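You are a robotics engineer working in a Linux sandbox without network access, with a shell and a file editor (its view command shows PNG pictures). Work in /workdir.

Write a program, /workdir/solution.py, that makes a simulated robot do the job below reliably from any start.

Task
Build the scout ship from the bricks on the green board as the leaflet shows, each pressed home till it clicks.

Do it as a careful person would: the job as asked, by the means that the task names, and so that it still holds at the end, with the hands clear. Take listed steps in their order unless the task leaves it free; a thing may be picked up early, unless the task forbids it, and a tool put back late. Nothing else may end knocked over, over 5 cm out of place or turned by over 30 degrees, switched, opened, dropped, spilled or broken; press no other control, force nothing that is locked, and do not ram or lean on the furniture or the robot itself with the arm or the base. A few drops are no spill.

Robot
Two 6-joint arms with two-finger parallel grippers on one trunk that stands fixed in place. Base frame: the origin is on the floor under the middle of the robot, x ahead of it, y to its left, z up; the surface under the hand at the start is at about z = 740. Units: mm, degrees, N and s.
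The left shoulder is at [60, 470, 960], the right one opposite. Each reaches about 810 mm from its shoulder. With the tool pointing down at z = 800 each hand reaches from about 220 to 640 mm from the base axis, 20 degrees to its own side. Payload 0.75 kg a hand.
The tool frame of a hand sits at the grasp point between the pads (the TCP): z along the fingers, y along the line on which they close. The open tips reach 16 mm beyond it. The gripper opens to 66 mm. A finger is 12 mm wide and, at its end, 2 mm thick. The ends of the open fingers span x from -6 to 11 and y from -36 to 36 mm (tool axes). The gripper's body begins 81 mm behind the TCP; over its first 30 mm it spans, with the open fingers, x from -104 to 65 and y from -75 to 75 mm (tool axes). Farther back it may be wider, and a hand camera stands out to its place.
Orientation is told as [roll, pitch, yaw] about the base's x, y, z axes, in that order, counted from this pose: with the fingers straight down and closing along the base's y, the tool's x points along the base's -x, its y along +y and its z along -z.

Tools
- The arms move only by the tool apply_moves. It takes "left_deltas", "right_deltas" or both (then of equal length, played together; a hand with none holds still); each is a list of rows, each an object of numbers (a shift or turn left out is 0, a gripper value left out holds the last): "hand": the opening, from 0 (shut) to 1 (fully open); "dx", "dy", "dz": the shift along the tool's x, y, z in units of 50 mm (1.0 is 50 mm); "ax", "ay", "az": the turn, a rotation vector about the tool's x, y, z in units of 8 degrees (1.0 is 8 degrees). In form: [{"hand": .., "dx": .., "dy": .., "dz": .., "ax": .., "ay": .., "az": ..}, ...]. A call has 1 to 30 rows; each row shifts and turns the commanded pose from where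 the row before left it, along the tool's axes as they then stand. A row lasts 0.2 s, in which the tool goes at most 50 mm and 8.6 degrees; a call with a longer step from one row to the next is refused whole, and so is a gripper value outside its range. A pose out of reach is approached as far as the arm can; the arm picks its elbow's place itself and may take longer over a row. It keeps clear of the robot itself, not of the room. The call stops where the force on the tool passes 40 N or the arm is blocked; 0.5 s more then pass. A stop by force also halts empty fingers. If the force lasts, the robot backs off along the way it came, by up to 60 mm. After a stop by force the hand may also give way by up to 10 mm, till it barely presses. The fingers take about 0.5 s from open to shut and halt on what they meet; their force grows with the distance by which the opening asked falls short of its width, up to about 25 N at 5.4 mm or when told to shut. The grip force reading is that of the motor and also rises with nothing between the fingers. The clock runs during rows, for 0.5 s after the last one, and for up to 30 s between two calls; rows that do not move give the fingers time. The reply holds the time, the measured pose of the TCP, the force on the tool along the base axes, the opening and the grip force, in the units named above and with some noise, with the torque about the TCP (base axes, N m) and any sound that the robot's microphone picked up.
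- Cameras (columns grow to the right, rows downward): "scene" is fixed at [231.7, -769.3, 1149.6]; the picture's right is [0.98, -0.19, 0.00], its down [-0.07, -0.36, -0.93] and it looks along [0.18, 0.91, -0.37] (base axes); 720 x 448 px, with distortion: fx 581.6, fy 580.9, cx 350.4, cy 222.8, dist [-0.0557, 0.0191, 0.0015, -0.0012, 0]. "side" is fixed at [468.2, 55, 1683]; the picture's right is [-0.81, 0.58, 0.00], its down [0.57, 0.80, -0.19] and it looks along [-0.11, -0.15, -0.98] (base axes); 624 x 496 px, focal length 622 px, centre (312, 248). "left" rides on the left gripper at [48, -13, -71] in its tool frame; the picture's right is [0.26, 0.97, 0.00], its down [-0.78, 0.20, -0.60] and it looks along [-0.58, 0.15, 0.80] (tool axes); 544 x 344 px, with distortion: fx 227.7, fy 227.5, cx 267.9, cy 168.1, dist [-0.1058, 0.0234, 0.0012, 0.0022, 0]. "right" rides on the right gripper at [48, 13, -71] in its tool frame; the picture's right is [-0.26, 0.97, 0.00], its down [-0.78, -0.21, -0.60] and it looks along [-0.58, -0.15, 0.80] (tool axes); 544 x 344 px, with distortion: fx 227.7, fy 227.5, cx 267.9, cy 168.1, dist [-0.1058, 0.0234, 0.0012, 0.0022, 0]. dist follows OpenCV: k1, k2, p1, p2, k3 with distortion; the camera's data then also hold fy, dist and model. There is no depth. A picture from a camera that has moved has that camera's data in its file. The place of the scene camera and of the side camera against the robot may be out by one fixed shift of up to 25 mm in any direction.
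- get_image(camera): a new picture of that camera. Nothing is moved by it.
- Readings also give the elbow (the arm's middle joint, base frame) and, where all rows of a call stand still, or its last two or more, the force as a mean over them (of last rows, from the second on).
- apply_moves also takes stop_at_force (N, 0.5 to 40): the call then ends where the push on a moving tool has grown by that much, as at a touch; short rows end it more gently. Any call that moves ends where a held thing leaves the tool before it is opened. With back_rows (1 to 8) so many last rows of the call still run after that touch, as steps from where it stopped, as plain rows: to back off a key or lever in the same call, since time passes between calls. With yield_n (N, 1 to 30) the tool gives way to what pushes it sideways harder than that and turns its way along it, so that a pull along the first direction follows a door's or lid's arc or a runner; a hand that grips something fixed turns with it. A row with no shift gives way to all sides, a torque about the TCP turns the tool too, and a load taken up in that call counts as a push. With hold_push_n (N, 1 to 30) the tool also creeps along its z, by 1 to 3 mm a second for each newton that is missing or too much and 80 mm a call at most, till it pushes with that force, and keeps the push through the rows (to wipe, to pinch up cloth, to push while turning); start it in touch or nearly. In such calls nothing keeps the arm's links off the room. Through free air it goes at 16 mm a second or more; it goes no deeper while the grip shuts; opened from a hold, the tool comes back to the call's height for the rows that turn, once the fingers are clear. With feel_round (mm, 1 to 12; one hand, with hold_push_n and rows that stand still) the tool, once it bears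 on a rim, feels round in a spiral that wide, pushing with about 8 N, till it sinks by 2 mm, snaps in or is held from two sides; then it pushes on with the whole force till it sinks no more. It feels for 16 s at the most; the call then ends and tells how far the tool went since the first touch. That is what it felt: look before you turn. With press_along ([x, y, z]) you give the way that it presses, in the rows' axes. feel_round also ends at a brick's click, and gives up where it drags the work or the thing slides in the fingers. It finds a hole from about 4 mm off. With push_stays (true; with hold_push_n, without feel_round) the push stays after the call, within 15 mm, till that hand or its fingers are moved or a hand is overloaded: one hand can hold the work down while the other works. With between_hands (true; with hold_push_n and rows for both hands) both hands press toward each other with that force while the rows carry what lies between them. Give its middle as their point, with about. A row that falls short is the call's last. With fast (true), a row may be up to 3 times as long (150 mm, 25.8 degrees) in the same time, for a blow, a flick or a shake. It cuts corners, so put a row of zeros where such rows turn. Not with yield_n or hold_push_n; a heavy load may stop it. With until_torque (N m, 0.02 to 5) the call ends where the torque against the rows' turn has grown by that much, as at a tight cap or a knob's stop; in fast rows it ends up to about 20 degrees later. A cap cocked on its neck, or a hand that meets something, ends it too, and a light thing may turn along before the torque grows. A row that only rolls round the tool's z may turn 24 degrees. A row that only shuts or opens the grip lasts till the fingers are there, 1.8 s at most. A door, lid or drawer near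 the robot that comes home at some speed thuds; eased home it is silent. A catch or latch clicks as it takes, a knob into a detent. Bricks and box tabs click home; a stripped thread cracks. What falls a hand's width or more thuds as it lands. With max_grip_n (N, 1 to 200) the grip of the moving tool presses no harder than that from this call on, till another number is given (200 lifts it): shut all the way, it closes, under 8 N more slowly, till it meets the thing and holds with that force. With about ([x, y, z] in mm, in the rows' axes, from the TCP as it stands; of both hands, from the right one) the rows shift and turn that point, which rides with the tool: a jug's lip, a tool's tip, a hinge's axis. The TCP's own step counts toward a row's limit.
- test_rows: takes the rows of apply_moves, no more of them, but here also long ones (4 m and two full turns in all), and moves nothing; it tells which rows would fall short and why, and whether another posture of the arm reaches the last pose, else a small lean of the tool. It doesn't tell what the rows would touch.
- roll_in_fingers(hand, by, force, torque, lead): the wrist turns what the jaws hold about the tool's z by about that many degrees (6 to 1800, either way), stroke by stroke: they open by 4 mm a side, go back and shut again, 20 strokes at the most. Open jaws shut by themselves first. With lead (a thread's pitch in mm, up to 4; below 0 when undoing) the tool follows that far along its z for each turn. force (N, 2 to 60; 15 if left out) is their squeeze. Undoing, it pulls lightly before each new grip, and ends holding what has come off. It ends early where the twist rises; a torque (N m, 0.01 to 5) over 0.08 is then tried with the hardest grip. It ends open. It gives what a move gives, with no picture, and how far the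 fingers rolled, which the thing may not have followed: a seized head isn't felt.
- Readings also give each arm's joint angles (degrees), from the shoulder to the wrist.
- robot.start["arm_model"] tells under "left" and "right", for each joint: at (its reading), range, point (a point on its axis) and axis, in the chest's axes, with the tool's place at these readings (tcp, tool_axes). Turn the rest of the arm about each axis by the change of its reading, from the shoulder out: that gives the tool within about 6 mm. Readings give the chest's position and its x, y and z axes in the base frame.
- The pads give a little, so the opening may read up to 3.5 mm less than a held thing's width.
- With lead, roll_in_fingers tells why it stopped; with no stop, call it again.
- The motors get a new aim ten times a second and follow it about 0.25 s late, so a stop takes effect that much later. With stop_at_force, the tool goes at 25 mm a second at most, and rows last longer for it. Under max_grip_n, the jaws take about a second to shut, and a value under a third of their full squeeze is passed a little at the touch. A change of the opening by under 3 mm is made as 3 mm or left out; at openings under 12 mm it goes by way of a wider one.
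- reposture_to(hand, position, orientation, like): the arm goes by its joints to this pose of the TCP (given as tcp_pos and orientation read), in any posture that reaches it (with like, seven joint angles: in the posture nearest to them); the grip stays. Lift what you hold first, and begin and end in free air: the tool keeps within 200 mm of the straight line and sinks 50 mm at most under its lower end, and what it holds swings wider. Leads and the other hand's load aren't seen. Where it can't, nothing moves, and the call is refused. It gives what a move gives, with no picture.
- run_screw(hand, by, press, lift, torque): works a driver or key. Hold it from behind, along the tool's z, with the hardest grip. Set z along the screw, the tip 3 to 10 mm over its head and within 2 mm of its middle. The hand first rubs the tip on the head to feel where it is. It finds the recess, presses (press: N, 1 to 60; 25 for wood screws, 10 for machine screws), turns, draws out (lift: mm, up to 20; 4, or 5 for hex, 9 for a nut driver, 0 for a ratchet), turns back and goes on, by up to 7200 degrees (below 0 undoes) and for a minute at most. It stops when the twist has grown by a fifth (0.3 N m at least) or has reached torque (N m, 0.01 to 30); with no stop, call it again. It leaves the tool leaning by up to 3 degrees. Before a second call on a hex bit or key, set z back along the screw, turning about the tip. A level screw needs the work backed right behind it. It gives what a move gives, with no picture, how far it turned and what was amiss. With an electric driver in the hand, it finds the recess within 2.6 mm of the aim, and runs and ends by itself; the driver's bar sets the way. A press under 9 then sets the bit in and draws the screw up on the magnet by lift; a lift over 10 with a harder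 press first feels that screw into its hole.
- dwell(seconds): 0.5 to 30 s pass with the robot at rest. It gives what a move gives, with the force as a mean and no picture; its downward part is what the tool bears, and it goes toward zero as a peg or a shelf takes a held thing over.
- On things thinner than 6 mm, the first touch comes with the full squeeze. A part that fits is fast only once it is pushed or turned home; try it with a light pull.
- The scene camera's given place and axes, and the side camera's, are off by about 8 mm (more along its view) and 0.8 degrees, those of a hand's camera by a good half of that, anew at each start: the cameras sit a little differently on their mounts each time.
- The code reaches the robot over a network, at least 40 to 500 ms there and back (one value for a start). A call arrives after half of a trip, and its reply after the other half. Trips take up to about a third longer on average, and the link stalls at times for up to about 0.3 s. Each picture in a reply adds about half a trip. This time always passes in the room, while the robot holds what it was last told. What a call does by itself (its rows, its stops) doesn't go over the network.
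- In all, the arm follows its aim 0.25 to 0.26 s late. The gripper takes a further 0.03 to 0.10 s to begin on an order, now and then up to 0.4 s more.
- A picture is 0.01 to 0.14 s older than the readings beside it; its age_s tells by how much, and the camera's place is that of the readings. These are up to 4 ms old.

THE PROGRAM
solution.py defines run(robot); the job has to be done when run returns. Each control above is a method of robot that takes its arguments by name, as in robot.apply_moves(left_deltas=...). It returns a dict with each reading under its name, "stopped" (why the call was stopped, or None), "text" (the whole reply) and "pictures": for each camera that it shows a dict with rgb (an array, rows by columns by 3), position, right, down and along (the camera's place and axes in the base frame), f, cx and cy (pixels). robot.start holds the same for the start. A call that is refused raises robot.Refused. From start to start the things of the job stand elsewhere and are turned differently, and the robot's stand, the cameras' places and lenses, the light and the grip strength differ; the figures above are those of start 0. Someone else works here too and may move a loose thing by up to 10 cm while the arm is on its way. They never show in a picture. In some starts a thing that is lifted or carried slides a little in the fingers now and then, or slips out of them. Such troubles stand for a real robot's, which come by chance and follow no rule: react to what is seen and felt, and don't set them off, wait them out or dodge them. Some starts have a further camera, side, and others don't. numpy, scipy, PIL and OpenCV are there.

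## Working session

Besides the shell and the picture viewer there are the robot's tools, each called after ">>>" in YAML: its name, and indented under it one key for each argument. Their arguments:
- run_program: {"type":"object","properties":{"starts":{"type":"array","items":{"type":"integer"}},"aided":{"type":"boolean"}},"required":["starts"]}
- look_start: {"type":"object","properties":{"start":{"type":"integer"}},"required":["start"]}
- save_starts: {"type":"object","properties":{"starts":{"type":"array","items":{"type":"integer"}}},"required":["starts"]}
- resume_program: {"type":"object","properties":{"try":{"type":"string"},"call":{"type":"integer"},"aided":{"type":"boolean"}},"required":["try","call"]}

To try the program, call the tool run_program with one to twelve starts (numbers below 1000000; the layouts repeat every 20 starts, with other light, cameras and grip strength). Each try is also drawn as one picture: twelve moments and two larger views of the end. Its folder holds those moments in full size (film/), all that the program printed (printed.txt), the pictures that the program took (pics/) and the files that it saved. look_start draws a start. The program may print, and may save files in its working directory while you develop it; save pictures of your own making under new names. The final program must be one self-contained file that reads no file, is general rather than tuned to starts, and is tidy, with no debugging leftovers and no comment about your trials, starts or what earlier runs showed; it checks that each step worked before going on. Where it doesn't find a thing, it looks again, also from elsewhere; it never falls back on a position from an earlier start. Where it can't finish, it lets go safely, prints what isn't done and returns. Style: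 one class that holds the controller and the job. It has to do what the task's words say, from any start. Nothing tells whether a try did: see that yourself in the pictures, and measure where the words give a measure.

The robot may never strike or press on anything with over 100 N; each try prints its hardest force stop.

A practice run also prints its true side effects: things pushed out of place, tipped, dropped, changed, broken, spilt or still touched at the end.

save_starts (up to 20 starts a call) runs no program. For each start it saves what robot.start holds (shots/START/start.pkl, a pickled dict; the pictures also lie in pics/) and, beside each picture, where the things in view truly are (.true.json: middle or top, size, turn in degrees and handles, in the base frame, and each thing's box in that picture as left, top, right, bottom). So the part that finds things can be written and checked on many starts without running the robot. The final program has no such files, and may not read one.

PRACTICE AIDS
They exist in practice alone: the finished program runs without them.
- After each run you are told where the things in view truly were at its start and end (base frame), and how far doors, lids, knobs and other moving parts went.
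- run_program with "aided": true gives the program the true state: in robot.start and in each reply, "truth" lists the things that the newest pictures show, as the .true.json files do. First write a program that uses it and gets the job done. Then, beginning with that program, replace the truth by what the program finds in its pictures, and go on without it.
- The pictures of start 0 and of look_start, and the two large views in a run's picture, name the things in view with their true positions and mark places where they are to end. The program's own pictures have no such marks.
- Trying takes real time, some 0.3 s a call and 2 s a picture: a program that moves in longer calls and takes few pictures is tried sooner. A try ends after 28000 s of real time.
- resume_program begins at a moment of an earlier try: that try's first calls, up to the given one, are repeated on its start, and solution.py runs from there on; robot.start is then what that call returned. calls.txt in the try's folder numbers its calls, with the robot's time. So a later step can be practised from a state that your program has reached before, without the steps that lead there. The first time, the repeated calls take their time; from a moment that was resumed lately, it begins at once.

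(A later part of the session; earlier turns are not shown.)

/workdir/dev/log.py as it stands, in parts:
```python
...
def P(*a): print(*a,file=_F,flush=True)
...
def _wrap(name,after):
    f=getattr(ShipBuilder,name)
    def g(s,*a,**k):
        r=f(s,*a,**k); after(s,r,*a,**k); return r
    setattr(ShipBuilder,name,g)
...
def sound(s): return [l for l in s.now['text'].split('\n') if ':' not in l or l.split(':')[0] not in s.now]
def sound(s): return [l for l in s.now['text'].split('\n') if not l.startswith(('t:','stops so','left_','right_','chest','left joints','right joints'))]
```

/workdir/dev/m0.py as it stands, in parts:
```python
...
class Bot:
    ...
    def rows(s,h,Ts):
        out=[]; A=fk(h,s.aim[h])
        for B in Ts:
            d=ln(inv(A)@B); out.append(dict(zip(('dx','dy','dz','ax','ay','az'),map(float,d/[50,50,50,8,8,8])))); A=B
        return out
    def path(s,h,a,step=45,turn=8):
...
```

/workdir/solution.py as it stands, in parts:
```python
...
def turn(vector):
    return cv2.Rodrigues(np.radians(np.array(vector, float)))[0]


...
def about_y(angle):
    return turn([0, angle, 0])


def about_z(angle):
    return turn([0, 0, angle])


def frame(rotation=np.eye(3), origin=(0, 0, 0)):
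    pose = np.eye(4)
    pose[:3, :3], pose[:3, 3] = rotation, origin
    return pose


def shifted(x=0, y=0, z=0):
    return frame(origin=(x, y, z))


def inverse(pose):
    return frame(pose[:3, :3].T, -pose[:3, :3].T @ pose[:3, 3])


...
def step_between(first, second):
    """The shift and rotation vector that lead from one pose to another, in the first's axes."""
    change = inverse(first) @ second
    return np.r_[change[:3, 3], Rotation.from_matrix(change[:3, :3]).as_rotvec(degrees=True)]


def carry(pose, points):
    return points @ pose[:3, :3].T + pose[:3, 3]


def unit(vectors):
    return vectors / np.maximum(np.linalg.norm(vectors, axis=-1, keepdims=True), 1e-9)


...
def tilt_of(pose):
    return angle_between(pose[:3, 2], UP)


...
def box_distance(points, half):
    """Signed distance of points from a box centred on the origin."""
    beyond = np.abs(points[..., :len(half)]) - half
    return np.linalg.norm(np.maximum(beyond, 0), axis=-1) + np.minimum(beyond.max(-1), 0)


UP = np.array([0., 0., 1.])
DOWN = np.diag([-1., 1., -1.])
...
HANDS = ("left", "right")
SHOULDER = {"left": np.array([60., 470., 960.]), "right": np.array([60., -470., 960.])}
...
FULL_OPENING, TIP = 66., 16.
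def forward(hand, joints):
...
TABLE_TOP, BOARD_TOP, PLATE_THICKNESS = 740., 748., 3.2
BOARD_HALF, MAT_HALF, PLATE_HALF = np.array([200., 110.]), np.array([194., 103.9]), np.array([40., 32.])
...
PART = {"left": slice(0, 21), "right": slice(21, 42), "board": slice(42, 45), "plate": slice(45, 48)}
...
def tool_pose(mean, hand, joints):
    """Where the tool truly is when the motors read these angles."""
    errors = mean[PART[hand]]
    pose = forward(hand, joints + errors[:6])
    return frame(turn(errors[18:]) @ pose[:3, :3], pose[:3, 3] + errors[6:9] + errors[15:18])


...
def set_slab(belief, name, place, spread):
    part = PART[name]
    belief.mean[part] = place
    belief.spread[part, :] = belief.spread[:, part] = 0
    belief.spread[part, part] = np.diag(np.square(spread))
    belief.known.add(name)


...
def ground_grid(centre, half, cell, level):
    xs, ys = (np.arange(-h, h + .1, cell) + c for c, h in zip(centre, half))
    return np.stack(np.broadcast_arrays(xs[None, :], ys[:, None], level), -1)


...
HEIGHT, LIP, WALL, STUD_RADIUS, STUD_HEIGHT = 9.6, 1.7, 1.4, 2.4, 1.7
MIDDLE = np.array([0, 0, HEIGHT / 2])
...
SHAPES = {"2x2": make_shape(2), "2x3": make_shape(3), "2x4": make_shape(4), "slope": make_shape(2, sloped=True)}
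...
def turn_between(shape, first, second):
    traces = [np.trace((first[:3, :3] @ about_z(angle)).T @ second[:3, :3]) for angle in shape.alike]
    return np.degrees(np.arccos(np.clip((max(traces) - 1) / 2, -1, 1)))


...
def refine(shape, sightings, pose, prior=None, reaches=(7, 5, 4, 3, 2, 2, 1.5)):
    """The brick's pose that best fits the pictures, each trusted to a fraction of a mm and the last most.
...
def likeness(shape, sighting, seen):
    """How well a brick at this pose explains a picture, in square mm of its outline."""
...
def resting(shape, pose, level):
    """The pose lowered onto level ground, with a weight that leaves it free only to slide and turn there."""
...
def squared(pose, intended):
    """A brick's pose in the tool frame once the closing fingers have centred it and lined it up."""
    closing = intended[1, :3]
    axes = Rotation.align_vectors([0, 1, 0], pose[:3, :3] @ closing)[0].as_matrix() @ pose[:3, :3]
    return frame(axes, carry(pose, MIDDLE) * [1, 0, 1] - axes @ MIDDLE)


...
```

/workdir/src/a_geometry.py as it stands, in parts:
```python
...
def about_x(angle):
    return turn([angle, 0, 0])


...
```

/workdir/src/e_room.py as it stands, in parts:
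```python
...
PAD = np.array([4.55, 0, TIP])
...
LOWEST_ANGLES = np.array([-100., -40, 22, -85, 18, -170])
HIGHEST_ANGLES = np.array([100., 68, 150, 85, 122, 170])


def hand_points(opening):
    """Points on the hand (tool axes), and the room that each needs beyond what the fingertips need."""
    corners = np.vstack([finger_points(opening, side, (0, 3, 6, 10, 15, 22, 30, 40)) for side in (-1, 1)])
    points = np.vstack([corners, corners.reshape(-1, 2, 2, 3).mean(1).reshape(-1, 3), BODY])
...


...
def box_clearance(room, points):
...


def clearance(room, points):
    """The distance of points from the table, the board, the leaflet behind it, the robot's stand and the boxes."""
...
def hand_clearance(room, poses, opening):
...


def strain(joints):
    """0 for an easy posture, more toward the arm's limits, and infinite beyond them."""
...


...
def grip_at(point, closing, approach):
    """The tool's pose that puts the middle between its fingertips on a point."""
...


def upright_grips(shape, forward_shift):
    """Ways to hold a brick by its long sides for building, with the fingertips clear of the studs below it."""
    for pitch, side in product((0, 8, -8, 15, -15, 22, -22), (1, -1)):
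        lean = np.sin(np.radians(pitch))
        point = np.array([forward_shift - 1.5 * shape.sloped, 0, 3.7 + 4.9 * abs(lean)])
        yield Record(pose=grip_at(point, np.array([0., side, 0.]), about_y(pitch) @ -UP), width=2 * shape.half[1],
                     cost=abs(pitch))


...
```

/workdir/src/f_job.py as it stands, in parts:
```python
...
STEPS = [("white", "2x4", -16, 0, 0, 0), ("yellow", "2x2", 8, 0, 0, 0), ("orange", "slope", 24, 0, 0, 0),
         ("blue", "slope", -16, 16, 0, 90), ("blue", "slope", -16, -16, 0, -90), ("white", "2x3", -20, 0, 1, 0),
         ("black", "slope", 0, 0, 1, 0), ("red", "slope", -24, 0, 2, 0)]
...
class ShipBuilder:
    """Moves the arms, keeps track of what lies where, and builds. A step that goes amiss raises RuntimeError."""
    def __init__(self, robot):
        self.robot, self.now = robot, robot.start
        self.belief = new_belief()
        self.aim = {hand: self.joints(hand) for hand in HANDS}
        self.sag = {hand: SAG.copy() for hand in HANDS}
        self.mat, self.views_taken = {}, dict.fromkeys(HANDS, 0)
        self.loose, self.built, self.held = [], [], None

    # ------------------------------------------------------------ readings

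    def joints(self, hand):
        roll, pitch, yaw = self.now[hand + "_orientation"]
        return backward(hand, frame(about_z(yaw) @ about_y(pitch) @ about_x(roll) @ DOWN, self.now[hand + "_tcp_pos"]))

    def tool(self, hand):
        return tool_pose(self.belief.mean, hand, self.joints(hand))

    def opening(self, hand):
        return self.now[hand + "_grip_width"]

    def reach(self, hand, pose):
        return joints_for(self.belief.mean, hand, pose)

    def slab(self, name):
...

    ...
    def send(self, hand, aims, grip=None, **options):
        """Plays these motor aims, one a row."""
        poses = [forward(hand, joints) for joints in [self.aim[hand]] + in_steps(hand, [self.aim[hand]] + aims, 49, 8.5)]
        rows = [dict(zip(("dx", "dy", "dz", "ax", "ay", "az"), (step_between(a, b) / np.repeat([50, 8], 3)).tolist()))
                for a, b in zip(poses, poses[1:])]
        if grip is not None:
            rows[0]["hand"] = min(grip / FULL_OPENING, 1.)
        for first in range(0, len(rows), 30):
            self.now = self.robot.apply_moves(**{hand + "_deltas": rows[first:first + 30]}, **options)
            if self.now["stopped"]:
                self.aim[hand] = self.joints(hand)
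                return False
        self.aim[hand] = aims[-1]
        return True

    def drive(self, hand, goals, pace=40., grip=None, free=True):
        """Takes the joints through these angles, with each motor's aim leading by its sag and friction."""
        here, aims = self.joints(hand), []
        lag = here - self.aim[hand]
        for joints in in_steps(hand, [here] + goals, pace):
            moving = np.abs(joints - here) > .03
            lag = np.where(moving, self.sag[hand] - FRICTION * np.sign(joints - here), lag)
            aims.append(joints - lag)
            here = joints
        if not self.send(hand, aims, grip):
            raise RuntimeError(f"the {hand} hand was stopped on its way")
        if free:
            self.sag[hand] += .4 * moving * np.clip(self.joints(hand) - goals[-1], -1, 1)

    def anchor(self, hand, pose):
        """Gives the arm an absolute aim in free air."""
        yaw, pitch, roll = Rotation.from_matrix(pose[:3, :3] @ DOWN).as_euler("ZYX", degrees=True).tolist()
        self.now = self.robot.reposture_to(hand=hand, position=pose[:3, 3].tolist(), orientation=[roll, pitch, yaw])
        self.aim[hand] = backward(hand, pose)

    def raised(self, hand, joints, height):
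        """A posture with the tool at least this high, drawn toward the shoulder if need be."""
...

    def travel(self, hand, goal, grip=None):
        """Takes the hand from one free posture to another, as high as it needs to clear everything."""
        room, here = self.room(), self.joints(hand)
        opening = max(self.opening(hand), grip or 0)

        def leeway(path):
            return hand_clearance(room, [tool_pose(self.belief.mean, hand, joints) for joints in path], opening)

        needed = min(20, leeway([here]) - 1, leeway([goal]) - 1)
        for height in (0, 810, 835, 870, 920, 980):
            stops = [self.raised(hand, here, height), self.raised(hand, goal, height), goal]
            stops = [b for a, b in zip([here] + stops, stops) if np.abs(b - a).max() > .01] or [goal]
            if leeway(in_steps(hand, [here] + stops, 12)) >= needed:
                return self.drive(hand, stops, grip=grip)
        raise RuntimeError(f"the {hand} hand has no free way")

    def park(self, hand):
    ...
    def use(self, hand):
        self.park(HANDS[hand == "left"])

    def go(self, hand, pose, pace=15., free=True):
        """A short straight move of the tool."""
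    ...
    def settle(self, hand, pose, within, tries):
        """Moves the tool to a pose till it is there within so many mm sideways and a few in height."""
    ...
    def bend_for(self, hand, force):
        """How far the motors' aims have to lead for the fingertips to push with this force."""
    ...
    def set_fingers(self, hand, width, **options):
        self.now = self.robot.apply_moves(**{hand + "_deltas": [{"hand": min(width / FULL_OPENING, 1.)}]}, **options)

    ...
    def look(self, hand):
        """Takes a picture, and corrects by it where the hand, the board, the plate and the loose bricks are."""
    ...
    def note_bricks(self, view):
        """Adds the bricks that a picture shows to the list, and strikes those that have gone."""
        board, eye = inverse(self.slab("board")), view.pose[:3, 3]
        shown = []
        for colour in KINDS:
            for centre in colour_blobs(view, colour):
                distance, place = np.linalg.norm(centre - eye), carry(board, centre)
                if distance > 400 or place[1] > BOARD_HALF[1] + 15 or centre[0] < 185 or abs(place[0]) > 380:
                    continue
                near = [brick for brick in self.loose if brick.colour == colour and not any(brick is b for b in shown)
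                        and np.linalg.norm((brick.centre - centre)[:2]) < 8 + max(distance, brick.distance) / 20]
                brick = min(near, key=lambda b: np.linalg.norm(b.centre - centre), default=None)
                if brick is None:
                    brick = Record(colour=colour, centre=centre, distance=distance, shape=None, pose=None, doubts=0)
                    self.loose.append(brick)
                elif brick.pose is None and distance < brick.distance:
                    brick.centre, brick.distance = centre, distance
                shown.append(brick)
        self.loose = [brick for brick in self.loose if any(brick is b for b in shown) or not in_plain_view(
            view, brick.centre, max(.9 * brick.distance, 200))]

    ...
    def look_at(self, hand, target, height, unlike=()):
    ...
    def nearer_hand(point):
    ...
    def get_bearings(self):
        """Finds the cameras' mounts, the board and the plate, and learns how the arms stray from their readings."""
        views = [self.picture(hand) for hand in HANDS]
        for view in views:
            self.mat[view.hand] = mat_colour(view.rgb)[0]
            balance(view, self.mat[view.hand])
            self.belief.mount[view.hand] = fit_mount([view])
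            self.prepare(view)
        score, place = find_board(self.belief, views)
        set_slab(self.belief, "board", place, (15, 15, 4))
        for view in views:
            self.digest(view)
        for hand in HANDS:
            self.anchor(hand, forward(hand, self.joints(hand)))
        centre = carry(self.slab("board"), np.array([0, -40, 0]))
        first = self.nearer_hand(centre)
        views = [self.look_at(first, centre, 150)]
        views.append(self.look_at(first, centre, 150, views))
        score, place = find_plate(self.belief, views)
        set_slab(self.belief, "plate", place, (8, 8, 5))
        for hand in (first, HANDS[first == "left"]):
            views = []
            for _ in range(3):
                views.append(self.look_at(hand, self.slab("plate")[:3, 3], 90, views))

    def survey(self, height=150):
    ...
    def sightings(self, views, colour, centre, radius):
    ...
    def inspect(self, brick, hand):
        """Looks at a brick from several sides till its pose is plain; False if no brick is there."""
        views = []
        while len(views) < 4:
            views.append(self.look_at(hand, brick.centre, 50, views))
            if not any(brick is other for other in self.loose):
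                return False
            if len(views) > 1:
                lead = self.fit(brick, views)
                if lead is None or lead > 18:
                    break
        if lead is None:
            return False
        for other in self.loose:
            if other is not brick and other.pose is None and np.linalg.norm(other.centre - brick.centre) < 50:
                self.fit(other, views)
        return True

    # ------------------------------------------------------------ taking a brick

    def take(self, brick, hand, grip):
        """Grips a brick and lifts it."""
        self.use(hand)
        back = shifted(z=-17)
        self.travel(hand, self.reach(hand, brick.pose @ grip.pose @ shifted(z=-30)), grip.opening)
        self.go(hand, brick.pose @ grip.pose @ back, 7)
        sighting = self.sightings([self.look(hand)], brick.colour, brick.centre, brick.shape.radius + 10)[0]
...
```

```bash
cd /workdir; python3 - <<'EOF'
import re
e=open('src/e_room.py').read()
a=e.index('def upright_grips'); 
e=e[:a]+'''def upright_grips(shape):
    """Ways to hold a brick by its long sides for building, with the fingertips clear of the studs below it."""
    for pitch, side in product((0, 8, -8, 15, -15, 22, -22), (1, -1)):
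        point = np.array([.8, 0, 3.7 + 4.9 * abs(np.sin(np.radians(pitch)))])
        yield Record(pose=grip_at(point, np.array([0., side, 0.]), about_y(pitch) @ -UP), width=2 * shape.half[1],
                     cost=abs(pitch))


def any_grips(shape, pose):
    """Ways to hold a brick that lies anyhow."""
    down = -pose[2, :3]
    for axis, side, pitch, depth in product((0, 1), (1, -1), PITCHES, (1.5, 0, -1.5)):
        closing = np.eye(3)[axis] * side
        if abs(closing @ down) > .6:
            continue
        approach = turn(pitch * closing) @ unit(down - closing * (closing @ down))
        point = MIDDLE
        if shape.sloped:
            point = np.array([0, 0, 2.5] if axis == 0 else [-1.5, 0, 4.2])
            if axis == 0 and abs(approach[1]) < .55:
                continue
        yield Record(pose=grip_at(point + depth * approach, closing, approach), width=2 * shape.half[axis],
                     cost=.2 * abs(pitch) + 3 * (1.5 - depth) + 20 * abs(closing @ down) + 10 * (shape.sloped > axis))


def crowding(gap):
    """The cost of passing things this closely."""
    return 3 * max(3 - gap, 0) ** 2 if gap > .5 else np.inf


def pressing_pose(shape, grip):
    """The tool's pose, in the brick's frame and turned as in this grip, with each fingertip on a row of studs."""
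    axes, x = grip[:3, :3], shape.studs[:, 0].mean()
    if abs(axes[2, 0]) < .07:
        return frame(axes, [x, 0, HEIGHT + STUD_HEIGHT] - axes @ PAD)
    low_corner = [-4.8 * np.sign(axes[2, 0]), 0, 0]
    toward = np.sign((axes @ low_corner)[0])
    x = min(shape.studs[:, 0], key=lambda column: abs(column - x - toward))
    return frame(axes, [x + .8 * toward, 0, HEIGHT + STUD_HEIGHT] - axes @ (PAD + low_corner))


def topple(shape, axes):
    """For a brick let go at this attitude, free to roll about y: the angle it falls through, and its lead on
    the attitude from which it would fall the other way."""
    points = (shape.hull - MIDDLE + np.array([1.3, 0, .5]) * shape.sloped) @ axes.T
    angles = np.radians(np.arange(-120, 121, 2))
    heights = (np.outer(np.sin(angles), points[:, 0]) - np.outer(np.cos(angles), points[:, 2])).max(1)
    way = 1 if heights[61] < heights[59] else -1
    fall = np.argmax(np.diff(heights[60::way]) > 0)
    return 2 * way * fall, 2 * np.argmax(np.diff(heights[60 + way * fall::-way]) < 0) - 2 * fall


def releases(shape, in_hand):
    """Ways to let go of a held brick on level ground at the origin, those that leave it most upright first."""
    points, slack = hand_points(FULL_OPENING / 2)
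    options = []
    for pitch in PITCHES:
        tool = frame(about_y(pitch) @ DOWN)
        tool = shifted(*-carry(tool @ in_hand, MIDDLE)) @ tool
        foot = carry(tool @ in_hand, shape.hull)[:, 2].min()
        drop = max(1 + foot - (carry(tool, points)[:, 2] - slack).min(), 0)
        fall, lead = topple(shape, (tool @ in_hand)[:3, :3])
        rest = resting(shape, frame(about_y(fall)) @ tool @ in_hand, 0)[0]
        upright = tilt_of(rest) < 20
        if drop < 4:
            options.append(Record(tool=shifted(z=drop - foot) @ tool, rest=rest, upright=upright, cost=(
                .2 * abs(pitch) + 4 * drop + .5 * abs(fall) + 2 * max(22 - lead, 0)
                + (not upright) * (60 + tilt_of(rest)))))
    return sorted(options, key=lambda option: option.cost)


def free_spots(room):
    """Places on the mat and on the table before the robot, with the room that a brick would have there."""
    spots = ground_grid((420, 0), (150, 420), 12, BOARD_TOP).reshape(-1, 3)
    on_board = carry(inverse(room.board), spots)
    rim = box_distance(on_board, BOARD_HALF)
    spots[rim > 0, 2] = TABLE_TOP
    gaps = np.min([box_clearance(room, spots + 3 * UP), np.abs(rim) + 10 * (rim < 0),
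                   BOARD_HALF[1] - 30 - on_board[:, 1]], 0)
    keep = (gaps > 24) & ((rim < 0) | (np.abs(spots[:, 1]) < 130))
    return spots[keep], gaps[keep]
'''
e=e.replace('''HIGHEST_ANGLES = np.array([100., 68, 150, 85, 122, 170])
''','''HIGHEST_ANGLES = np.array([100., 68, 150, 85, 122, 170])
PITCHES = (0, 12, -12, 24, -24, 32, -32, 38, -38, 44, -44, 50, -50)
''')
open('src/e_room.py','w').write(e+'\n')
f=open('src/f_job.py').read()
a=f.index('    # ------------------------------------------------------------ taking a brick')
f=f[:a]+'''    def search(self, colour, around):
        """Looks over the board and the table round it, from a point outward, till a brick of this colour shows."""
        known = [brick for brick in self.loose if brick.colour == colour]
        board = self.slab("board")
        targets = [carry(board, np.array([x, y, 0.])) for x in range(-260, 261, 130) for y in (-140, -45, 50)]
        targets = [np.maximum(target, [270, -np.inf, 0]) for target in [around] + targets]
        self.searches += 1
        for target in sorted(targets, key=lambda target: np.linalg.norm(target - around)):
            views = []
            for _ in range(2 if target is targets[0] or self.searches % 2 == 0 else 1):
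                views.append(self.look_at(self.nearer_hand(target), target, 110, views))
            if any(b.colour == colour and not any(b is k for k in known) for b in self.loose):
                return

    def find(self, part):
        """A closely inspected loose brick for this part of the ship."""
        seat = self.seat(part)[:3, 3]
        for _ in range(14):
            likely = [brick for brick in self.loose if brick.colour == part.colour
                      and (brick.shape is part.shape or not brick.seen_by)]
            if not likely:
                self.search(part.colour, self.last_seen)
                continue
            brick = min(likely, key=lambda b: np.linalg.norm(b.centre - seat) + 400 / b.count
                        + 300 * (b.shape is not part.shape) + 500 * (b.shape is not None and b.shape is not part.shape))
            self.last_seen = brick.centre
            hand = min(HANDS, key=lambda h: max(np.linalg.norm((brick.centre - SHOULDER[h])[:2]) - 590, 0) * 10
                       + np.linalg.norm(seat - SHOULDER[h]))
            if (brick.seen_by or self.inspect(brick, hand)) and brick.shape is part.shape:
                return brick
        raise RuntimeError(f"no {part.colour} brick of the right kind was found")

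    # ------------------------------------------------------------ planning

    def effort(self, hand, pose):
        """The strain of working at a pose and of coming to it from above and along the fingers."""
        return max(strain(self.reach(hand, p)) for p in (pose, shifted(z=30) @ pose, pose @ shifted(z=-30)))

    def picking(self, hand, room, pose, grip):
        """The cost of taking a brick that lies at this pose, and the opening to come in with."""
        cost = self.effort(hand, pose @ grip.pose)
        if cost == np.inf:
            return cost, None
        way = [pose @ grip.pose @ shifted(z=-back) for back in (0, 5, 11, 19, 30)]
        return min((cost + 14 - spare + crowding(hand_clearance(room, way, grip.width + spare)), grip.width + spare)
                   for spare in (14, 10, 6))

    def seat_grips(self, part, room):
        """The grips, by either hand, with which a brick can be brought to its seat."""
        grips = []
        for hand, grip in product(HANDS, upright_grips(part.shape)):
            pose = self.seat(part) @ grip.pose
            cost = grip.cost + self.effort(hand, pose)
            if cost < np.inf:
                gap = min(hand_clearance(room, [pose], grip.width + spare) for spare in (2, 9))
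                grips.append(Record(**{**vars(grip), "hand": hand, "cost": cost + crowding(gap + .5)}))
        return [grip for grip in grips if grip.cost < np.inf]

    def building_grip(self, shape, pose, grips, room, seen_by=HANDS):
        """The best of these grips for a brick that stands upright at this pose, or None."""
        best = None
        for grip, angle in product(sorted(grips, key=lambda grip: grip.cost), shape.alike):
            cost = grip.cost + 10 * (grip.hand not in seen_by)
            if best is None or cost < best.cost:
                turned = pose @ frame(about_z(angle))
                more, opening = self.picking(grip.hand, room, turned, grip)
                if cost + more < (np.inf if best is None else best.cost):
                    best = Record(**{**vars(grip), "cost": cost + more, "opening": opening, "brick_pose": turned})
        return best

    def set_down_plan(self, hand, shape, in_hand, origin, grips, room):
        """Where and how to put a brick down so that it is nearer to being built in with these grips, or None."""
        spots, gaps = free_spots(room)

        def span(side):
            return np.linalg.norm((spots - SHOULDER[side])[:, :2], axis=1)

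        builder = min(grips, key=lambda grip: grip.cost).hand
        costs = (.05 * np.linalg.norm(spots - origin, axis=1) + 1.5 * np.maximum(42 - gaps, 0)
                 + 8 * (spots[:, 2] < BOARD_TOP) + sum(.3 * np.maximum(np.abs(span(side) - 470) - 70, 0)
                                                       for side in (hand, builder)))
        chosen = []
        for index in np.argsort(costs):
            if len(chosen) < 6 and all(np.linalg.norm(spots[index] - spots[other]) > 30 for other in chosen):
                chosen.append(index)
        options, roll = [], self.joints(hand)[5]
        for release, index, heading in product(releases(shape, in_hand)[:6], chosen, range(0, 360, 20)):
            place = frame(about_z(heading), spots[index])
            joints = self.reach(hand, place @ release.tool)
            cost = release.cost + costs[index] + strain(joints)
            if cost < np.inf:
                askew = abs(place[:3, 0] @ unit((spots[index] - SHOULDER[hand]) * [1, 1, 0]))
                options.append(Record(tool=place @ release.tool, rest=place @ release.rest, upright=release.upright,
                                      cost=cost + .01 * abs(joints[5] - roll) + 30 * askew * (not release.upright)))
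        best = None
        for option in sorted(options, key=lambda option: option.cost)[:120]:
            if best is not None and option.cost > best.cost - 5:
                break
            way = [option.tool @ shifted(z=-back) for back in (0, 10, 20, 30)]
            option.cost += self.effort(hand, option.tool) + crowding(hand_clearance(room, way, FULL_OPENING / 2) + 2)
            if option.upright and option.cost < np.inf:
                onward = self.building_grip(shape, option.rest, grips, room)
                option.cost += 100 if onward is None else .3 * onward.cost
            if option.cost < (np.inf if best is None else best.cost):
                best = option
        return best

    def righting_grip(self, brick, grips, room):
        """The best grip for putting a brick down again, upright and in reach of these grips."""
        options = []
        for grip in any_grips(brick.shape, brick.pose):
            ways = None
            for hand in HANDS:
                cost, opening = self.picking(hand, room, brick.pose, grip)
                if cost < np.inf and (ways := ways or releases(brick.shape, inverse(grip.pose))):
                    cost += grip.cost + 10 * (hand not in brick.seen_by)
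                    options.append((cost + ways[0].cost, Record(**{**vars(grip), "cost": cost}, hand=hand,
                                                                opening=opening, brick_pose=brick.pose)))
        best = None
        for least, grip in sorted(options, key=lambda option: option[0])[:8]:
            if best is None or least < best.cost - 30:
                plan = self.set_down_plan(grip.hand, brick.shape, inverse(grip.pose), brick.centre, grips, room)
                grip.cost += np.inf if plan is None else plan.cost
                if grip.cost < (np.inf if best is None else best.cost):
                    best = grip
        if best is None:
            brick.seen_by = set()
            raise RuntimeError(f"the {brick.colour} brick can't be gripped where it lies")
        return best

    # ------------------------------------------------------------ handling a brick

    def take(self, brick, grip):
        """Grips a brick and lifts it."""
        hand, pose = grip.hand, grip.brick_pose
        self.use(hand)
        self.travel(hand, self.reach(hand, pose @ grip.pose @ shifted(z=-30)), grip.opening)
        self.go(hand, pose @ grip.pose @ shifted(z=-17), 7)
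        sighting = self.sightings([self.look(hand)], brick.colour, brick.centre, brick.shape.radius + 10)[0]
        prior = (resting(brick.shape, pose, carry(pose, brick.shape.hull)[:, 2].min()) if brick.flat
                 else (pose, np.diag(np.repeat([1., 1.], 3) ** -2.)))
        pose = refine(brick.shape, [sighting], pose, prior)
        brick.seen_by = set()
        if likeness(brick.shape, sighting, inverse(sighting.camera) @ pose) < .4 * brick.score - 40:
            brick.pose = None
            raise RuntimeError(f"the {brick.colour} brick isn't where it was")
        self.settle(hand, pose @ grip.pose @ shifted(z=-12), 1.2, 3)
        self.go(hand, pose @ grip.pose @ shifted(z=-4), 4)
        self.go(hand, pose @ grip.pose @ shifted(z=-.5), 3)
        self.set_fingers(hand, 0, max_grip_n=4)
        in_hand = inverse(self.tool(hand)) @ pose
        self.set_fingers(hand, 0, max_grip_n=200)
        if abs(self.opening(hand) + .8 - grip.width) > 1.3:
            self.set_fingers(hand, grip.opening)
            raise RuntimeError(f"the fingers didn't close squarely on the {brick.colour} brick")
        self.loose = [other for other in self.loose if other is not brick]
        self.held = Record(hand=hand, colour=brick.colour, shape=brick.shape, width=grip.width,
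                           pose=squared(in_hand, inverse(grip.pose)))
        self.go(hand, shifted(z=30) @ self.tool(hand), 10)
        self.check_grip(self.look(hand))

    def check_grip(self, view):
        """Measures how the brick sits between the fingers."""
        held = self.held
        if self.opening(held.hand) < held.width - 4:
            raise RuntimeError(f"the {held.colour} brick slipped out of the fingers")

    def let_go(self):
        """Opens the fingers and draws the hand back; returns the brick, which is loose again."""
        held, hand = self.held, self.held.hand
        pose = self.tool(hand) @ held.pose
        self.held, self.last_seen = None, carry(pose, MIDDLE)
        brick = Record(colour=held.colour, centre=self.last_seen, distance=150, shape=held.shape, pose=None,
                       seen_by=set(), count=5)
        self.loose.append(brick)
        self.set_fingers(hand, held.width + 9)
        self.go(hand, self.tool(hand) @ shifted(z=-24), 8)
        return brick

    def set_down(self, part):
        """Puts the held brick on a free spot, as upright as it can."""
        held, hand = self.held, self.held.hand
        for _ in range(3):
            room = self.room()
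            plan = self.set_down_plan(hand, held.shape, held.pose, self.tool(hand)[:3, 3], self.seat_grips(part, room), room)
            if plan is None:
                raise RuntimeError(f"there is no place to put the {held.colour} brick")
            before = held.pose
            self.travel(hand, self.reach(hand, shifted(z=30) @ plan.tool))
            self.check_grip(self.look(hand))
            if box_clearance(self.room(), carry(plan.rest, MIDDLE)) > 20 and turn_between(held.shape, before, held.pose) < 8:
                break
        foot = [carry(plan.tool @ pose, held.shape.hull)[:, 2].min() for pose in (before, held.pose)]
        for height, pace in ((12, 8), (4, 4), (0, 3)):
            self.go(hand, shifted(z=height + max(foot[0] - foot[1], 0)) @ plan.tool, pace, height > 0)
        self.let_go()

    # ------------------------------------------------------------ building

    def seat(self, part):
        return self.slab("plate") @ part.seat

    def look_at_ship(self, hand):
        self.loosen_plate()
        view = self.look(hand)
        if "plate" not in view.fitting:
            raise RuntimeError("the plate isn't where it was")
        return view

    def loosen_plate(self):
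        self.belief.spread[PART["plate"], PART["plate"]] += np.diag([1.5, 1.5, 1.5]) ** 2

    def push(self, hand, forces):
        """Bears straight down with a force that grows by these steps, till a click or a stop, and eases off."""
        start, clicks = self.aim[hand], self.clicks
        for steps in forces:
            if not self.send(hand, [start + self.bend_for(hand, -force * UP) for force in steps]):
                return False
            if self.clicks > clicks:
                break
        return self.send(hand, [start])

    def place(self, part):
        """Sets the held brick on the studs of its seat and lets go; returns the loose brick."""
        held, hand = self.held, self.held.hand

        def above(x, z):
            return self.seat(part) @ shifted(x, 0, z) @ inverse(held.pose)

        def miss():
            return step_between(self.seat(part), self.tool(hand) @ held.pose)[:3]

        aside, against = np.array([2.5, -.4]) * part.backed
        self.travel(hand, self.reach(hand, above(aside, 30)))
        self.check_grip(self.look_at_ship(hand))
        self.go(hand, above(aside, 15), 6)
        self.check_grip(self.look_at_ship(hand))
        for _ in range(3):
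            self.go(hand, above(aside, 6), 4)
            if miss()[2] > 9.3:
                raise RuntimeError(f"something is in the {part.colour} brick's way")
            self.settle(hand, above(against, 5), 1, 3)
            for _ in range(4):
                self.go(hand, above(against, .5), 2, False)
                if np.hypot(*miss()[:2]) < .7 and miss()[2] < 2.5:
                    break
            self.push(hand, [(3, 6, 9, 12, 12, 12)])
            self.look_at_ship(hand)
            if np.hypot(*miss()[:2]) < 1.2:
                break
        pose = self.tool(hand) @ held.pose
        brick = self.let_go()
        brick.pose, brick.flat, brick.score = resting(part.shape, pose, self.seat(part)[2, 3] + 1.5)[0], True, 0
        return brick

    def press(self, part, hand, grip):
        """Presses on a brick's studs till it clicks; returns whether it did."""
        pose, clicks = pressing_pose(part.shape, grip), self.clicks
        self.set_fingers(hand, 6)
        self.go(hand, self.seat(part) @ shifted(z=7) @ pose, 5)
        self.settle(hand, self.seat(part) @ shifted(z=5) @ pose, 1.2, 3)
        self.go(hand, self.seat(part) @ shifted(z=.5) @ pose, 2, False)
        steady = self.push(hand, [(4, 8, 12, 12), (16, 20, 20), (25, 25), (30, 30), (35, 35), (40, 40), (48, 48)])
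        self.go(hand, self.seat(part) @ shifted(z=25) @ pose, 8, False)
        if not steady:
            self.anchor(hand, forward(hand, self.joints(hand)))
        return self.clicks > clicks

    def add(self, part):
        """Builds one brick in, starting over wherever something goes amiss."""
        for _ in range(12):
            try:
                if self.held is not None:
                    self.set_down(part)
                brick = self.find(part)
                room = self.room(brick)
                grips = self.seat_grips(part, room)
                if not grips:
                    raise RuntimeError(f"no hand reaches the {part.colour} brick's seat")
                grip = None
                if brick.flat and tilt_of(brick.pose) < 10:
                    grip = self.building_grip(part.shape, brick.pose, grips, room, brick.seen_by)
                direct = grip is not None
                grip = grip or self.righting_grip(brick, grips, room)
                if grip.hand not in brick.seen_by:
                    self.inspect(brick, grip.hand)
                    continue
                self.take(brick, grip)
                if not direct:
                    continue
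                brick = self.place(part)
                self.look_at_ship(grip.hand)
                if self.press(part, grip.hand, grip.pose):
                    self.loose = [other for other in self.loose if other is not brick]
                    self.built.append(part)
                    return
            except (RuntimeError, self.robot.Refused) as trouble:
                print(f"{part.colour} brick: {trouble}")
                self.recover()
        raise RuntimeError(f"the {part.colour} brick could not be built in")

    def recover(self):
        """Gets the working hand clear after a step that went amiss."""
        hand = self.active
        if self.held is not None and self.opening(hand) < self.held.width - 4:
            self.held, self.last_seen = None, self.tool(hand)[:3, 3] * [1, 1, 0] + BOARD_TOP * UP
        joints = self.joints(hand)
        self.drive(hand, [self.raised(hand, joints, 810)], 10, free=False)
        self.anchor(hand, forward(hand, self.joints(hand)))

    def build(self):
        parts = [Record(colour=colour, shape=SHAPES[kind], seat=frame(about_z(heading), (x, y, layer * HEIGHT)),
                        backed=any(earlier[4] == layer for earlier in STEPS[:number]))
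                 for number, (colour, kind, x, y, layer, heading) in enumerate(STEPS)]
        try:
            self.get_bearings()
            self.survey()
            for part in parts:
                self.add(part)
        except (RuntimeError, self.robot.Refused) as trouble:
            print(trouble)
        for hand in HANDS:
            self.park(hand)
        print(f"{len(self.built)} of {len(parts)} bricks are built in")


def run(robot):
    ShipBuilder(robot).build()
'''
f=f.replace('''        self.loose, self.built, self.held = [], [], None
''','''        self.loose, self.built, self.held = [], [], None
        self.active, self.last_seen = HANDS[0], None
        self.clicks = self.searches = 0
''')
f=f.replace('''    # ------------------------------------------------------------ readings
''','''    # ------------------------------------------------------------ readings

    def hear(self, reply):
        self.now = reply
        self.clicks += any(line.startswith("heard") and "click" in line for line in reply["text"].splitlines())
''')
f=f.replace('''self.now = self.robot.apply_moves(**{hand + "_deltas": rows[first:first + 30]}, **options)''','''self.hear(self.robot.apply_moves(**{hand + "_deltas": rows[first:first + 30]}, **options))''')
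f=f.replace('''self.now = self.robot.reposture_to(hand=hand, position=pose[:3, 3].tolist(), orientation=[roll, pitch, yaw])''','''self.hear(self.robot.reposture_to(hand=hand, position=pose[:3, 3].tolist(), orientation=[roll, pitch, yaw]))''')
f=f.replace('''self.now = self.robot.apply_moves(**{hand + "_deltas": [{"hand": min(width / FULL_OPENING, 1.)}]}, **options)''','''self.hear(self.robot.apply_moves(**{hand + "_deltas": [{"hand": min(width / FULL_OPENING, 1.)}]}, **options))''')
f=f.replace('''            return hand_clearance(room, [tool_pose(self.belief.mean, hand, joints) for joints in path], opening)
''','''            poses = [tool_pose(self.belief.mean, hand, joints) for joints in path]
            gap = hand_clearance(room, poses, opening)
            if self.held is None or self.held.hand != hand:
                return gap
            load = carry(self.held.pose, self.held.shape.points[::2])
            return min(gap, clearance(room, np.array([carry(pose, load) for pose in poses])).min())
''')
f=f.replace("(0, 810, 835, 870, 920, 980)","(0, 798, 812, 835, 870, 920, 980)")
f=f.replace('''        self.park(HANDS[hand == "left"])
''','''        self.park(HANDS[hand == "left"])
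        self.active = hand
''')
f=f.replace("self.sag[hand] += .4 * moving","self.sag[hand] += (.4 if pace > 10 else .2) * moving")
f=f.replace('''shape=None, pose=None, doubts=0)
                    self.loose.append(brick)''','''shape=None, pose=None,
                                   seen_by=set(), count=0)
                    self.loose.append(brick)''')
f=f.replace('''                shown.append(brick)
''','''                brick.count += 1
                shown.append(brick)
''')
f=f.replace('''        if lead is None:
            return False
        for other''','''        if lead is None:
            self.loose = [other for other in self.loose if other is not brick]
            return False
        brick.seen_by.add(hand)
        for other''')
f=f.replace('''        set_slab(self.belief, "plate", place, (8, 8, 5))
''','''        set_slab(self.belief, "plate", place, (8, 8, 5))
        self.last_seen = centre
''')
open('src/f_job.py','w').write(f)
EOF
cat >> dev/log.py <<'EOF'
def _T(s): return f"t={s.now['t']:.0f}"
def _tr(s,col):
    return [(t['name'][:18],t['centre'],t.get('yaw'),t.get('tilt')) for t in s.now.get('truth',[]) if t['name'].startswith(col)]
_hear0=ShipBuilder.hear
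def _hear(s,r):
    _hear0(s,r); z=sound(s)
    if z: P('   ',_T(s),z)
ShipBuilder.hear=_hear
def _pre(name,before):
    f=getattr(ShipBuilder,name)
    def g(s,*a,**k):
        before(s,*a,**k); return f(s,*a,**k)
    setattr(ShipBuilder,name,g)
def _adding(s,p): s.part=p; P('=====',p.colour,p.seat[:3,3],_T(s))
_pre('add',_adding)
_pre('take',lambda s,b,g:P('TAKE',_T(s),b.colour,g.hand,'cost',round(g.cost),'open',round(g.opening),'tooltilt',round(180-tilt_of(g.brick_pose@g.pose)),'q',s.reach(g.hand,g.brick_pose@g.pose).round(),'want',step_between(frame(DOWN),inverse(g.pose))))
_wrap('take',lambda s,r,b,g:P('  held',step_between(frame(DOWN),s.held.pose),s.opening(g.hand)))
for _n in('set_down','place','press','let_go','recover','search'): _pre(_n,lambda s,*a,_n=_n:P(_n.upper(),_T(s)))
def _where(s,h):
    if not hasattr(s,'part'): return None
    T=inverse(s.seat(s.part))@s.tool(h)
    o=step_between(np.eye(4),T@s.held.pose) if s.held else carry(T,PAD)-[0,0,11.3]
    return o if np.abs(o[:2]).max()<15 else None
def _sent(s,r,h,*a,**k):
    o=_where(s,h)
    if o is not None and o[2]<20: P('     ',_T(s),o,s.now[h+'_contact_force'],s.opening(h))
_wrap('send',_sent)
def _seen(s,r,h):
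    P('      seen',_where(s,h))
_wrap('look_at_ship',_seen)
_print=print
def print(*a,**k):
    _print(*a,**k)
    if not k: _print('PRINT',*a,file=_F,flush=True)
def run(robot):
    try: ShipBuilder(robot).build()
    except Exception: P(traceback.format_exc()); print('EXC')
EOF
sed -i "/^_wrap('check_grip'/d" dev/log.py
cat src/*.py dev/log.py > solution.py; python3 -m pyflakes solution.py 2>/dev/null | head; python3 -c "import ast;ast.parse(open('solution.py').read())"
```

```text
(no output)
```

```bash
cd /workdir; ls shots/0 shots/0/pics | head -20; python3 -c "
import json;d=json.load(open('shots/2/pics/000_scene.true.json'));print(json.dumps(d)[:900])"
cat > dev/p1.py <<'EOF'
import sys,glob,json,pickle,time
for n in sorted(glob.glob('src/*.py')): exec(compile(open(n).read(),n,'exec'))
np.set_printoptions(precision=1,suppress=True,linewidth=220)
def kind(n): return n.split()[0], 'slope' if 'slope' in n else {'two-by-four':'2x4','two-by-three':'2x3','two-by-two':'2x2'}[n.split()[1]]
def world(L):
    T={}
    for f in glob.glob(f'shots/{L}/pics/*.true.json'):
        d=json.load(open(f)); d=d if isinstance(d,list) else d['things']
        for t in d: T[(t['name'],tuple(t['centre']))]=t
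    st=pickle.load(open(f'shots/{L}/start.pkl','rb'))
    s=ShipBuilder(Record(start=st))
    for t in T.values():
        if 'board' in t['name']: set_slab(s.belief,'board',(*t['centre'][:2],t['yaw']),(1,1,1))
        elif 'plate' in t['name']: set_slab(s.belief,'plate',(*t['centre'][:2],t['yaw']),(1,1,1))
        elif 'brick' in t['name']:
            c,k=kind(t['name']); sh=SHAPES[k]; tilt=t.get('tilt',0); cen=np.array(t['centre'],float)
            R=about_z(t['yaw'])@(about_x(tilt) if tilt<100 else about_y(tilt))
            pose=frame(R,cen-R@(UP*5.65))
            if tilt>80 or tilt<3: pose=resting(sh,pose,748 if cen[2]>750 else 740)[0]
            s.loose.append(Record(colour=c,shape=sh,pose=pose,centre=carry(pose,MIDDLE),flat=tilt<3 or tilt>80,seen_by=set(HANDS),tilt=tilt,count=3))
    return s
if __name__=='__main__':
  for L in (map(int,sys.argv[1:]) if len(sys.argv)>1 else range(20)):
    s=world(L); out=[]
    parts=[Record(colour=colour, shape=SHAPES[k], seat=frame(about_z(heading), (x, y, layer * HEIGHT))) for colour,k,x,y,layer,heading in STEPS]
    for p in parts:
        B=[b for b in s.loose if b.colour==p.colour and b.shape is p.shape]
        if not B: out.append(p.colour+':none'); s.built.append(p); continue
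        b=B[0]; t0=time.time(); room=s.room(b); G=s.seat_grips(p,room)
        if not G: out.append(p.colour+':NOSEAT'); s.built.append(p); continue
        g=s.building_grip(p.shape,b.pose,G,room) if b.tilt<3 else None
        if g: out.append(f"{p.colour[:3]}:{g.hand[0]}{g.cost:.0f}")
        else:
            try:
                g=s.righting_grip(b,G,room); pl=s.set_down_plan(g.hand,b.shape,inverse(g.pose),b.centre,G,room)
                out.append(f"{p.colour[:3]}:[{b.tilt:.0f}>{tilt_of(pl.rest):.0f} {g.hand[0]}{g.cost:.0f} seat{min(x.cost for x in G):.0f} {pl.rest[:3,3].round().astype(int)} {time.time()-t0:.1f}s]")
            except RuntimeError as e: out.append(f"{p.colour}:FAIL{b.tilt}")
        s.loose=[x for x in s.loose if x is not b]; s.built.append(p)
    print(L,' '.join(out),flush=True)
EOF
python3 dev/p1.py
```

```text
shots/0:
pics
start.pkl

shots/0/pics:
000_left.json
000_left.png
000_left.true.json
000_right.json
000_right.png
000_right.true.json
000_scene.json
000_scene.png
000_scene.true.json
000_side.json
000_side.png
000_side.true.json
{"time_s": 0.0, "things": [{"name": "grey base plate", "centre": [425.0, 24.0, 750.0], "size": [80.0, 64.0, 5.0], "yaw": 160.0, "tilt": 0, "foot_top_z": [748.0, 753.0], "box": [315, 307, 382, 331]}, {"name": "white two-by-four brick", "centre": [509.0, -129.0, 754.0], "size": [32.0, 16.0, 11.0], "yaw": -116.0, "tilt": 0, "foot_top_z": [748.0, 759.0], "box": [437, 350, 454, 372]}, {"name": "yellow two-by-two brick", "centre": [347.0, 171.0, 746.0], "size": [16.0, 16.0, 11.0], "yaw": -168.0, "tilt": 180, "foot_top_z": [740.0, 751.0], "box": [279, 285, 291, 295]}, {"name": "orange two-by-two sloped brick", "centre": [417.0, -52.0, 754.0], "size": [16.0, 16.0, 11.0], "yaw": 127.0, "tilt": 0, "foot_top_z": [748.0, 759.0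], "box": [345, 334, 363, 348]}, {"name": "blue two-by-two sloped brick", "centre": [438.0, 262.0, 746.0], "size": [16.0, 16.0, 11.0], "yaw": -82.0, "tilt": 0, "foot_top_z": [7
0 whi:r1 yel:[25>1 l28 seat1 [270  12 740] 0.7s] ora:r1 blu:[0>0 l18 seat1 [270  24 740] 0.4s] blu:r1 whi:r10 bla:r0 red:r7
1 whi:[90>0 r44 seat1 [306 -24 748] 0.6s] yel:[18>0 l14 seat1 [306 -12 748] 0.8s] ora:r1 blu:[0>0 l11 seat1 [306 -12 748] 0.5s] blu:r1 whi:r1 bla:r0 red:r0
2 whi:[0>0 r25 seat10 [318   0 740] 0.5s] yel:[180>90 l184 seat4 [464 160 756] 0.7s] ora:l25 blu:l27 blu:[0>0 r69 seat11 [318   0 740] 0.2s] whi:[0>0 r18 seat10 [318   0 740] 0.8s] bla:l4 red:[0>0 l53 seat10 [450  96 748] 0.2s]
3 whi:r17 yel:l24 ora:[0>0 r36 seat5 [450 -96 748] 0.5s] blue:FAIL0 blu:r24 whi:[32>0 r29 seat11 [318   0 740] 0.5s] bla:l20 red:l10
4 whi:[90>0 r32 seat1 [ 366 -204  748] 0.6s] yel:l44 ora:r1 blu:r29 blu:r1 whi:[28>0 r27 seat1 [ 366 -204  748] 0.6s] bla:r0 red:r0
5 whi:r23 yel:l1 ora:r53 blu:l1 blu:l1 whi:[14>0 l22 seat1 [354 132 748] 0.6s] bla:l0 red:l14
6 whi:r1 yel:l29 ora:r11 blu:[20>0 l36 seat1 [354  24 748] 0.4s] blu:r5 whi:[28>0 r16 seat1 [ 354 -144  748] 1.0s] bla:l24 red:r0
7 whi:r1 yel:l35 ora:r1 blu:[0>0 l19 seat1 [354  12 748] 0.5s] blu:r1 whi:[36>0 l17 seat1 [306 -12 748] 0.8s] bla:[33>1 r52 seat0 [342 -24 748] 0.5s] red:r0
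8 whi:r1 yel:[24>0 l22 seat1 [306 -12 748] 0.6s] ora:r7 blu:[0>0 l10 seat1 [306 -12 748] 0.6s] blu:r1 whi:r10 bla:[90>0 r39 seat0 [306 -24 748] 0.6s] red:r0
9 whi:l32 yel:l1 ora:l41 blu:l1 blu:l11 whi:l13 bla:l0 red:l16
10 whi:r4 yel:[90>0 l62 seat3 [414 108 748] 0.4s] ora:r5 blu:l20 blu:r24 whi:r3 bla:r3 red:r1
11 whi:r15 yel:l1 ora:r5 blu:l31 blu:r30 whi:[26>0 r26 seat5 [270 -24 740] 0.7s] bla:r9 red:r14
12 whi:r22 yel:[37>1 l18 seat1 [426 204 748] 0.4s] ora:l3 blu:l1 blu:l1 whi:l3 bla:l0 red:l35
13 whi:[19>1 l20 seat3 [438 156 748] 0.8s] yel:l11 ora:r1 blu:l8 blu:l1 whi:[0>0 r20 seat1 [270 -24 740] 0.8s] bla:l6 red:l0
14 whi:r16 yel:[18>0 r11 seat1 [426 -84 748] 0.8s] ora:r1 blu:[140>0 r108 seat1 [366 -96 748] 0.6s] blu:r1 whi:[21>1 r18 seat1 [342 -96 748] 0.6s] bla:r38 red:r0
15 whi:r1 yel:l35 ora:r25 blu:[0>0 l17 seat1 [318   0 740] 0.4s] blu:r12 whi:r32 bla:l30 red:r1
16 whi:l12 yel:l1 ora:l1 blu:l1 blu:l1 whi:[90>0 l47 seat1 [306   0 748] 0.7s] bla:l0 red:l0
17 whi:[21>1 r27 seat3 [270 -24 740] 0.7s] yel:l11 ora:r1 blu:[44>0 l47 seat8 [414 156 748] 0.3s] blu:l14 whi:l1 bla:[90>0 l62 seat1 [270  24 740] 0.5s] red:l11
18 whi:r1 yel:l13 ora:r1 blu:l1 blu:r9 whi:r1 bla:r11 red:r0
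19 whi:r5 yel:l31 ora:l28 blu:l9 blu:l1 whi:[16>0 l13 seat1 [354  72 748] 0.9s] bla:r1 red:r19
```

```bash
cd /workdir; cat > /tmp/q.py <<'EOF'
import sys; sys.path.insert(0,'dev')
from p1 import *
for L in range(20):
    s=world(L)
    D=[(round(min(np.linalg.norm((b.centre-SHOULDER[h])[:2]) for h in HANDS)),b.colour,b.centre.round(),b.tilt) for b in s.loose]
    D.sort(key=lambda d:-d[0]); print(L,D[0],D[-1],'plate',s.belief.mean[45:], 'minx',min(b.centre[0] for b in s.loose))
EOF
python3 /tmp/q.py
```

```text
0 (577, 'red', array([467., -61., 753.]), 0) (416, 'white', array([ 393., -221.,  753.]), 0) plate [ 361. -111.   82.] minx 309.65144501076884
1 (553, 'white', array([360.,  -6., 753.]), 0) (374, 'black', array([ 335., -217.,  753.]), 0) plate [ 331. -110.  -89.] minx 256.84883510454137
2 (647, 'red', array([535., -31., 753.]), 0) (414, 'yellow', array([347., 171., 746.]), 180) plate [425.  24. 160.] minx 347.0
3 (644, 'orange', array([509.,  -9., 753.]), 0) (478, 'purple', array([406., 140., 753.]), 0) plate [431. -10. -89.] minx 367.9764262432886
4 (528, 'orange', array([363., -38., 753.]), 0) (375, 'white', array([ 261., -153.,  748.]), 28) plate [ 332. -123.  -88.] minx 256.15633577110486
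5 (604, 'orange', array([490.,  46., 753.]), 0) (378, 'yellow', array([280., 163., 745.]), 0) plate [381.  40. -89.] minx 280.0
6 (564, 'blue', array([479., -93., 753.]), 0) (408, 'yellow', array([338., 172., 745.]), 0) plate [381. -60. -89.] minx 319.199525414184
7 (533, 'blue', array([372., -38., 753.]), 0) (409, 'white', array([ 384., -221.,  753.]), 0) plate [ 331. -110.  -89.] minx 267.3697228624927
8 (582, 'white', array([411.,  -6., 753.]), 0) (393, 'blue', array([302., 160., 745.]), 0) plate [ 331. -110.  -89.] minx 257.15633577110486
9 (651, 'orange', array([515.,   5., 753.]), 0) (415, 'purple', array([406., 240., 753.]), 0) plate [416. 116. 161.] minx 405.0
10 (541, 'blue', array([428., -74., 753.]), 0) (423, 'yellow', array([313., 131., 748.]), 90) plate [378.  -1. 142.] minx 312.8964110581056
11 (620, 'blue', array([531.,  67., 753.]), 0) (404, 'white', array([ 327., -167.,  753.]), 0) plate [387.  13. 178.] minx 317.30522872789214
12 (613, 'red', array([457.,   3., 753.]), 0) (381, 'yellow', array([363., 239., 750.]), 37) plate [393.  37. -89.] minx 310.0
13 (548, 'black', array([459.,  95., 753.]), 0) (428, 'blue', array([434., 261., 745.]), 0) plate [381. -10. -89.] minx 311.0
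14 (577, 'yellow', array([399.,   3., 753.]), 18) (273, 'white', array([ 241., -265.,  753.]), 0) plate [ 298. -170. -134.] minx 241.0
15 (609, 'orange', array([509., -59., 753.]), 0) (451, 'yellow', array([412., 188., 745.]), 0) plate [407. -71. -38.] minx 406.0
16 (563, 'white', array([394., -17., 753.]), 0) (324, 'blue', array([324., 283., 753.]), 0) plate [331.  90. -89.] minx 257.83438310593056
17 (592, 'red', array([459.,  33., 753.]), 0) (388, 'blue', array([333., 195., 749.]), 44) plate [381. -10. -89.] minx 304.3321214592159
18 (581, 'black', array([409.,  -5., 753.]), 0) (376, 'white', array([ 302., -182.,  753.]), 0) plate [341. -37. -14.] minx 302.0
19 (604, 'red', array([466., -23., 753.]), 0) (406, 'blue', array([395., 241., 745.]), 0) plate [381. -10. -89.] minx 311.18207888921484
```

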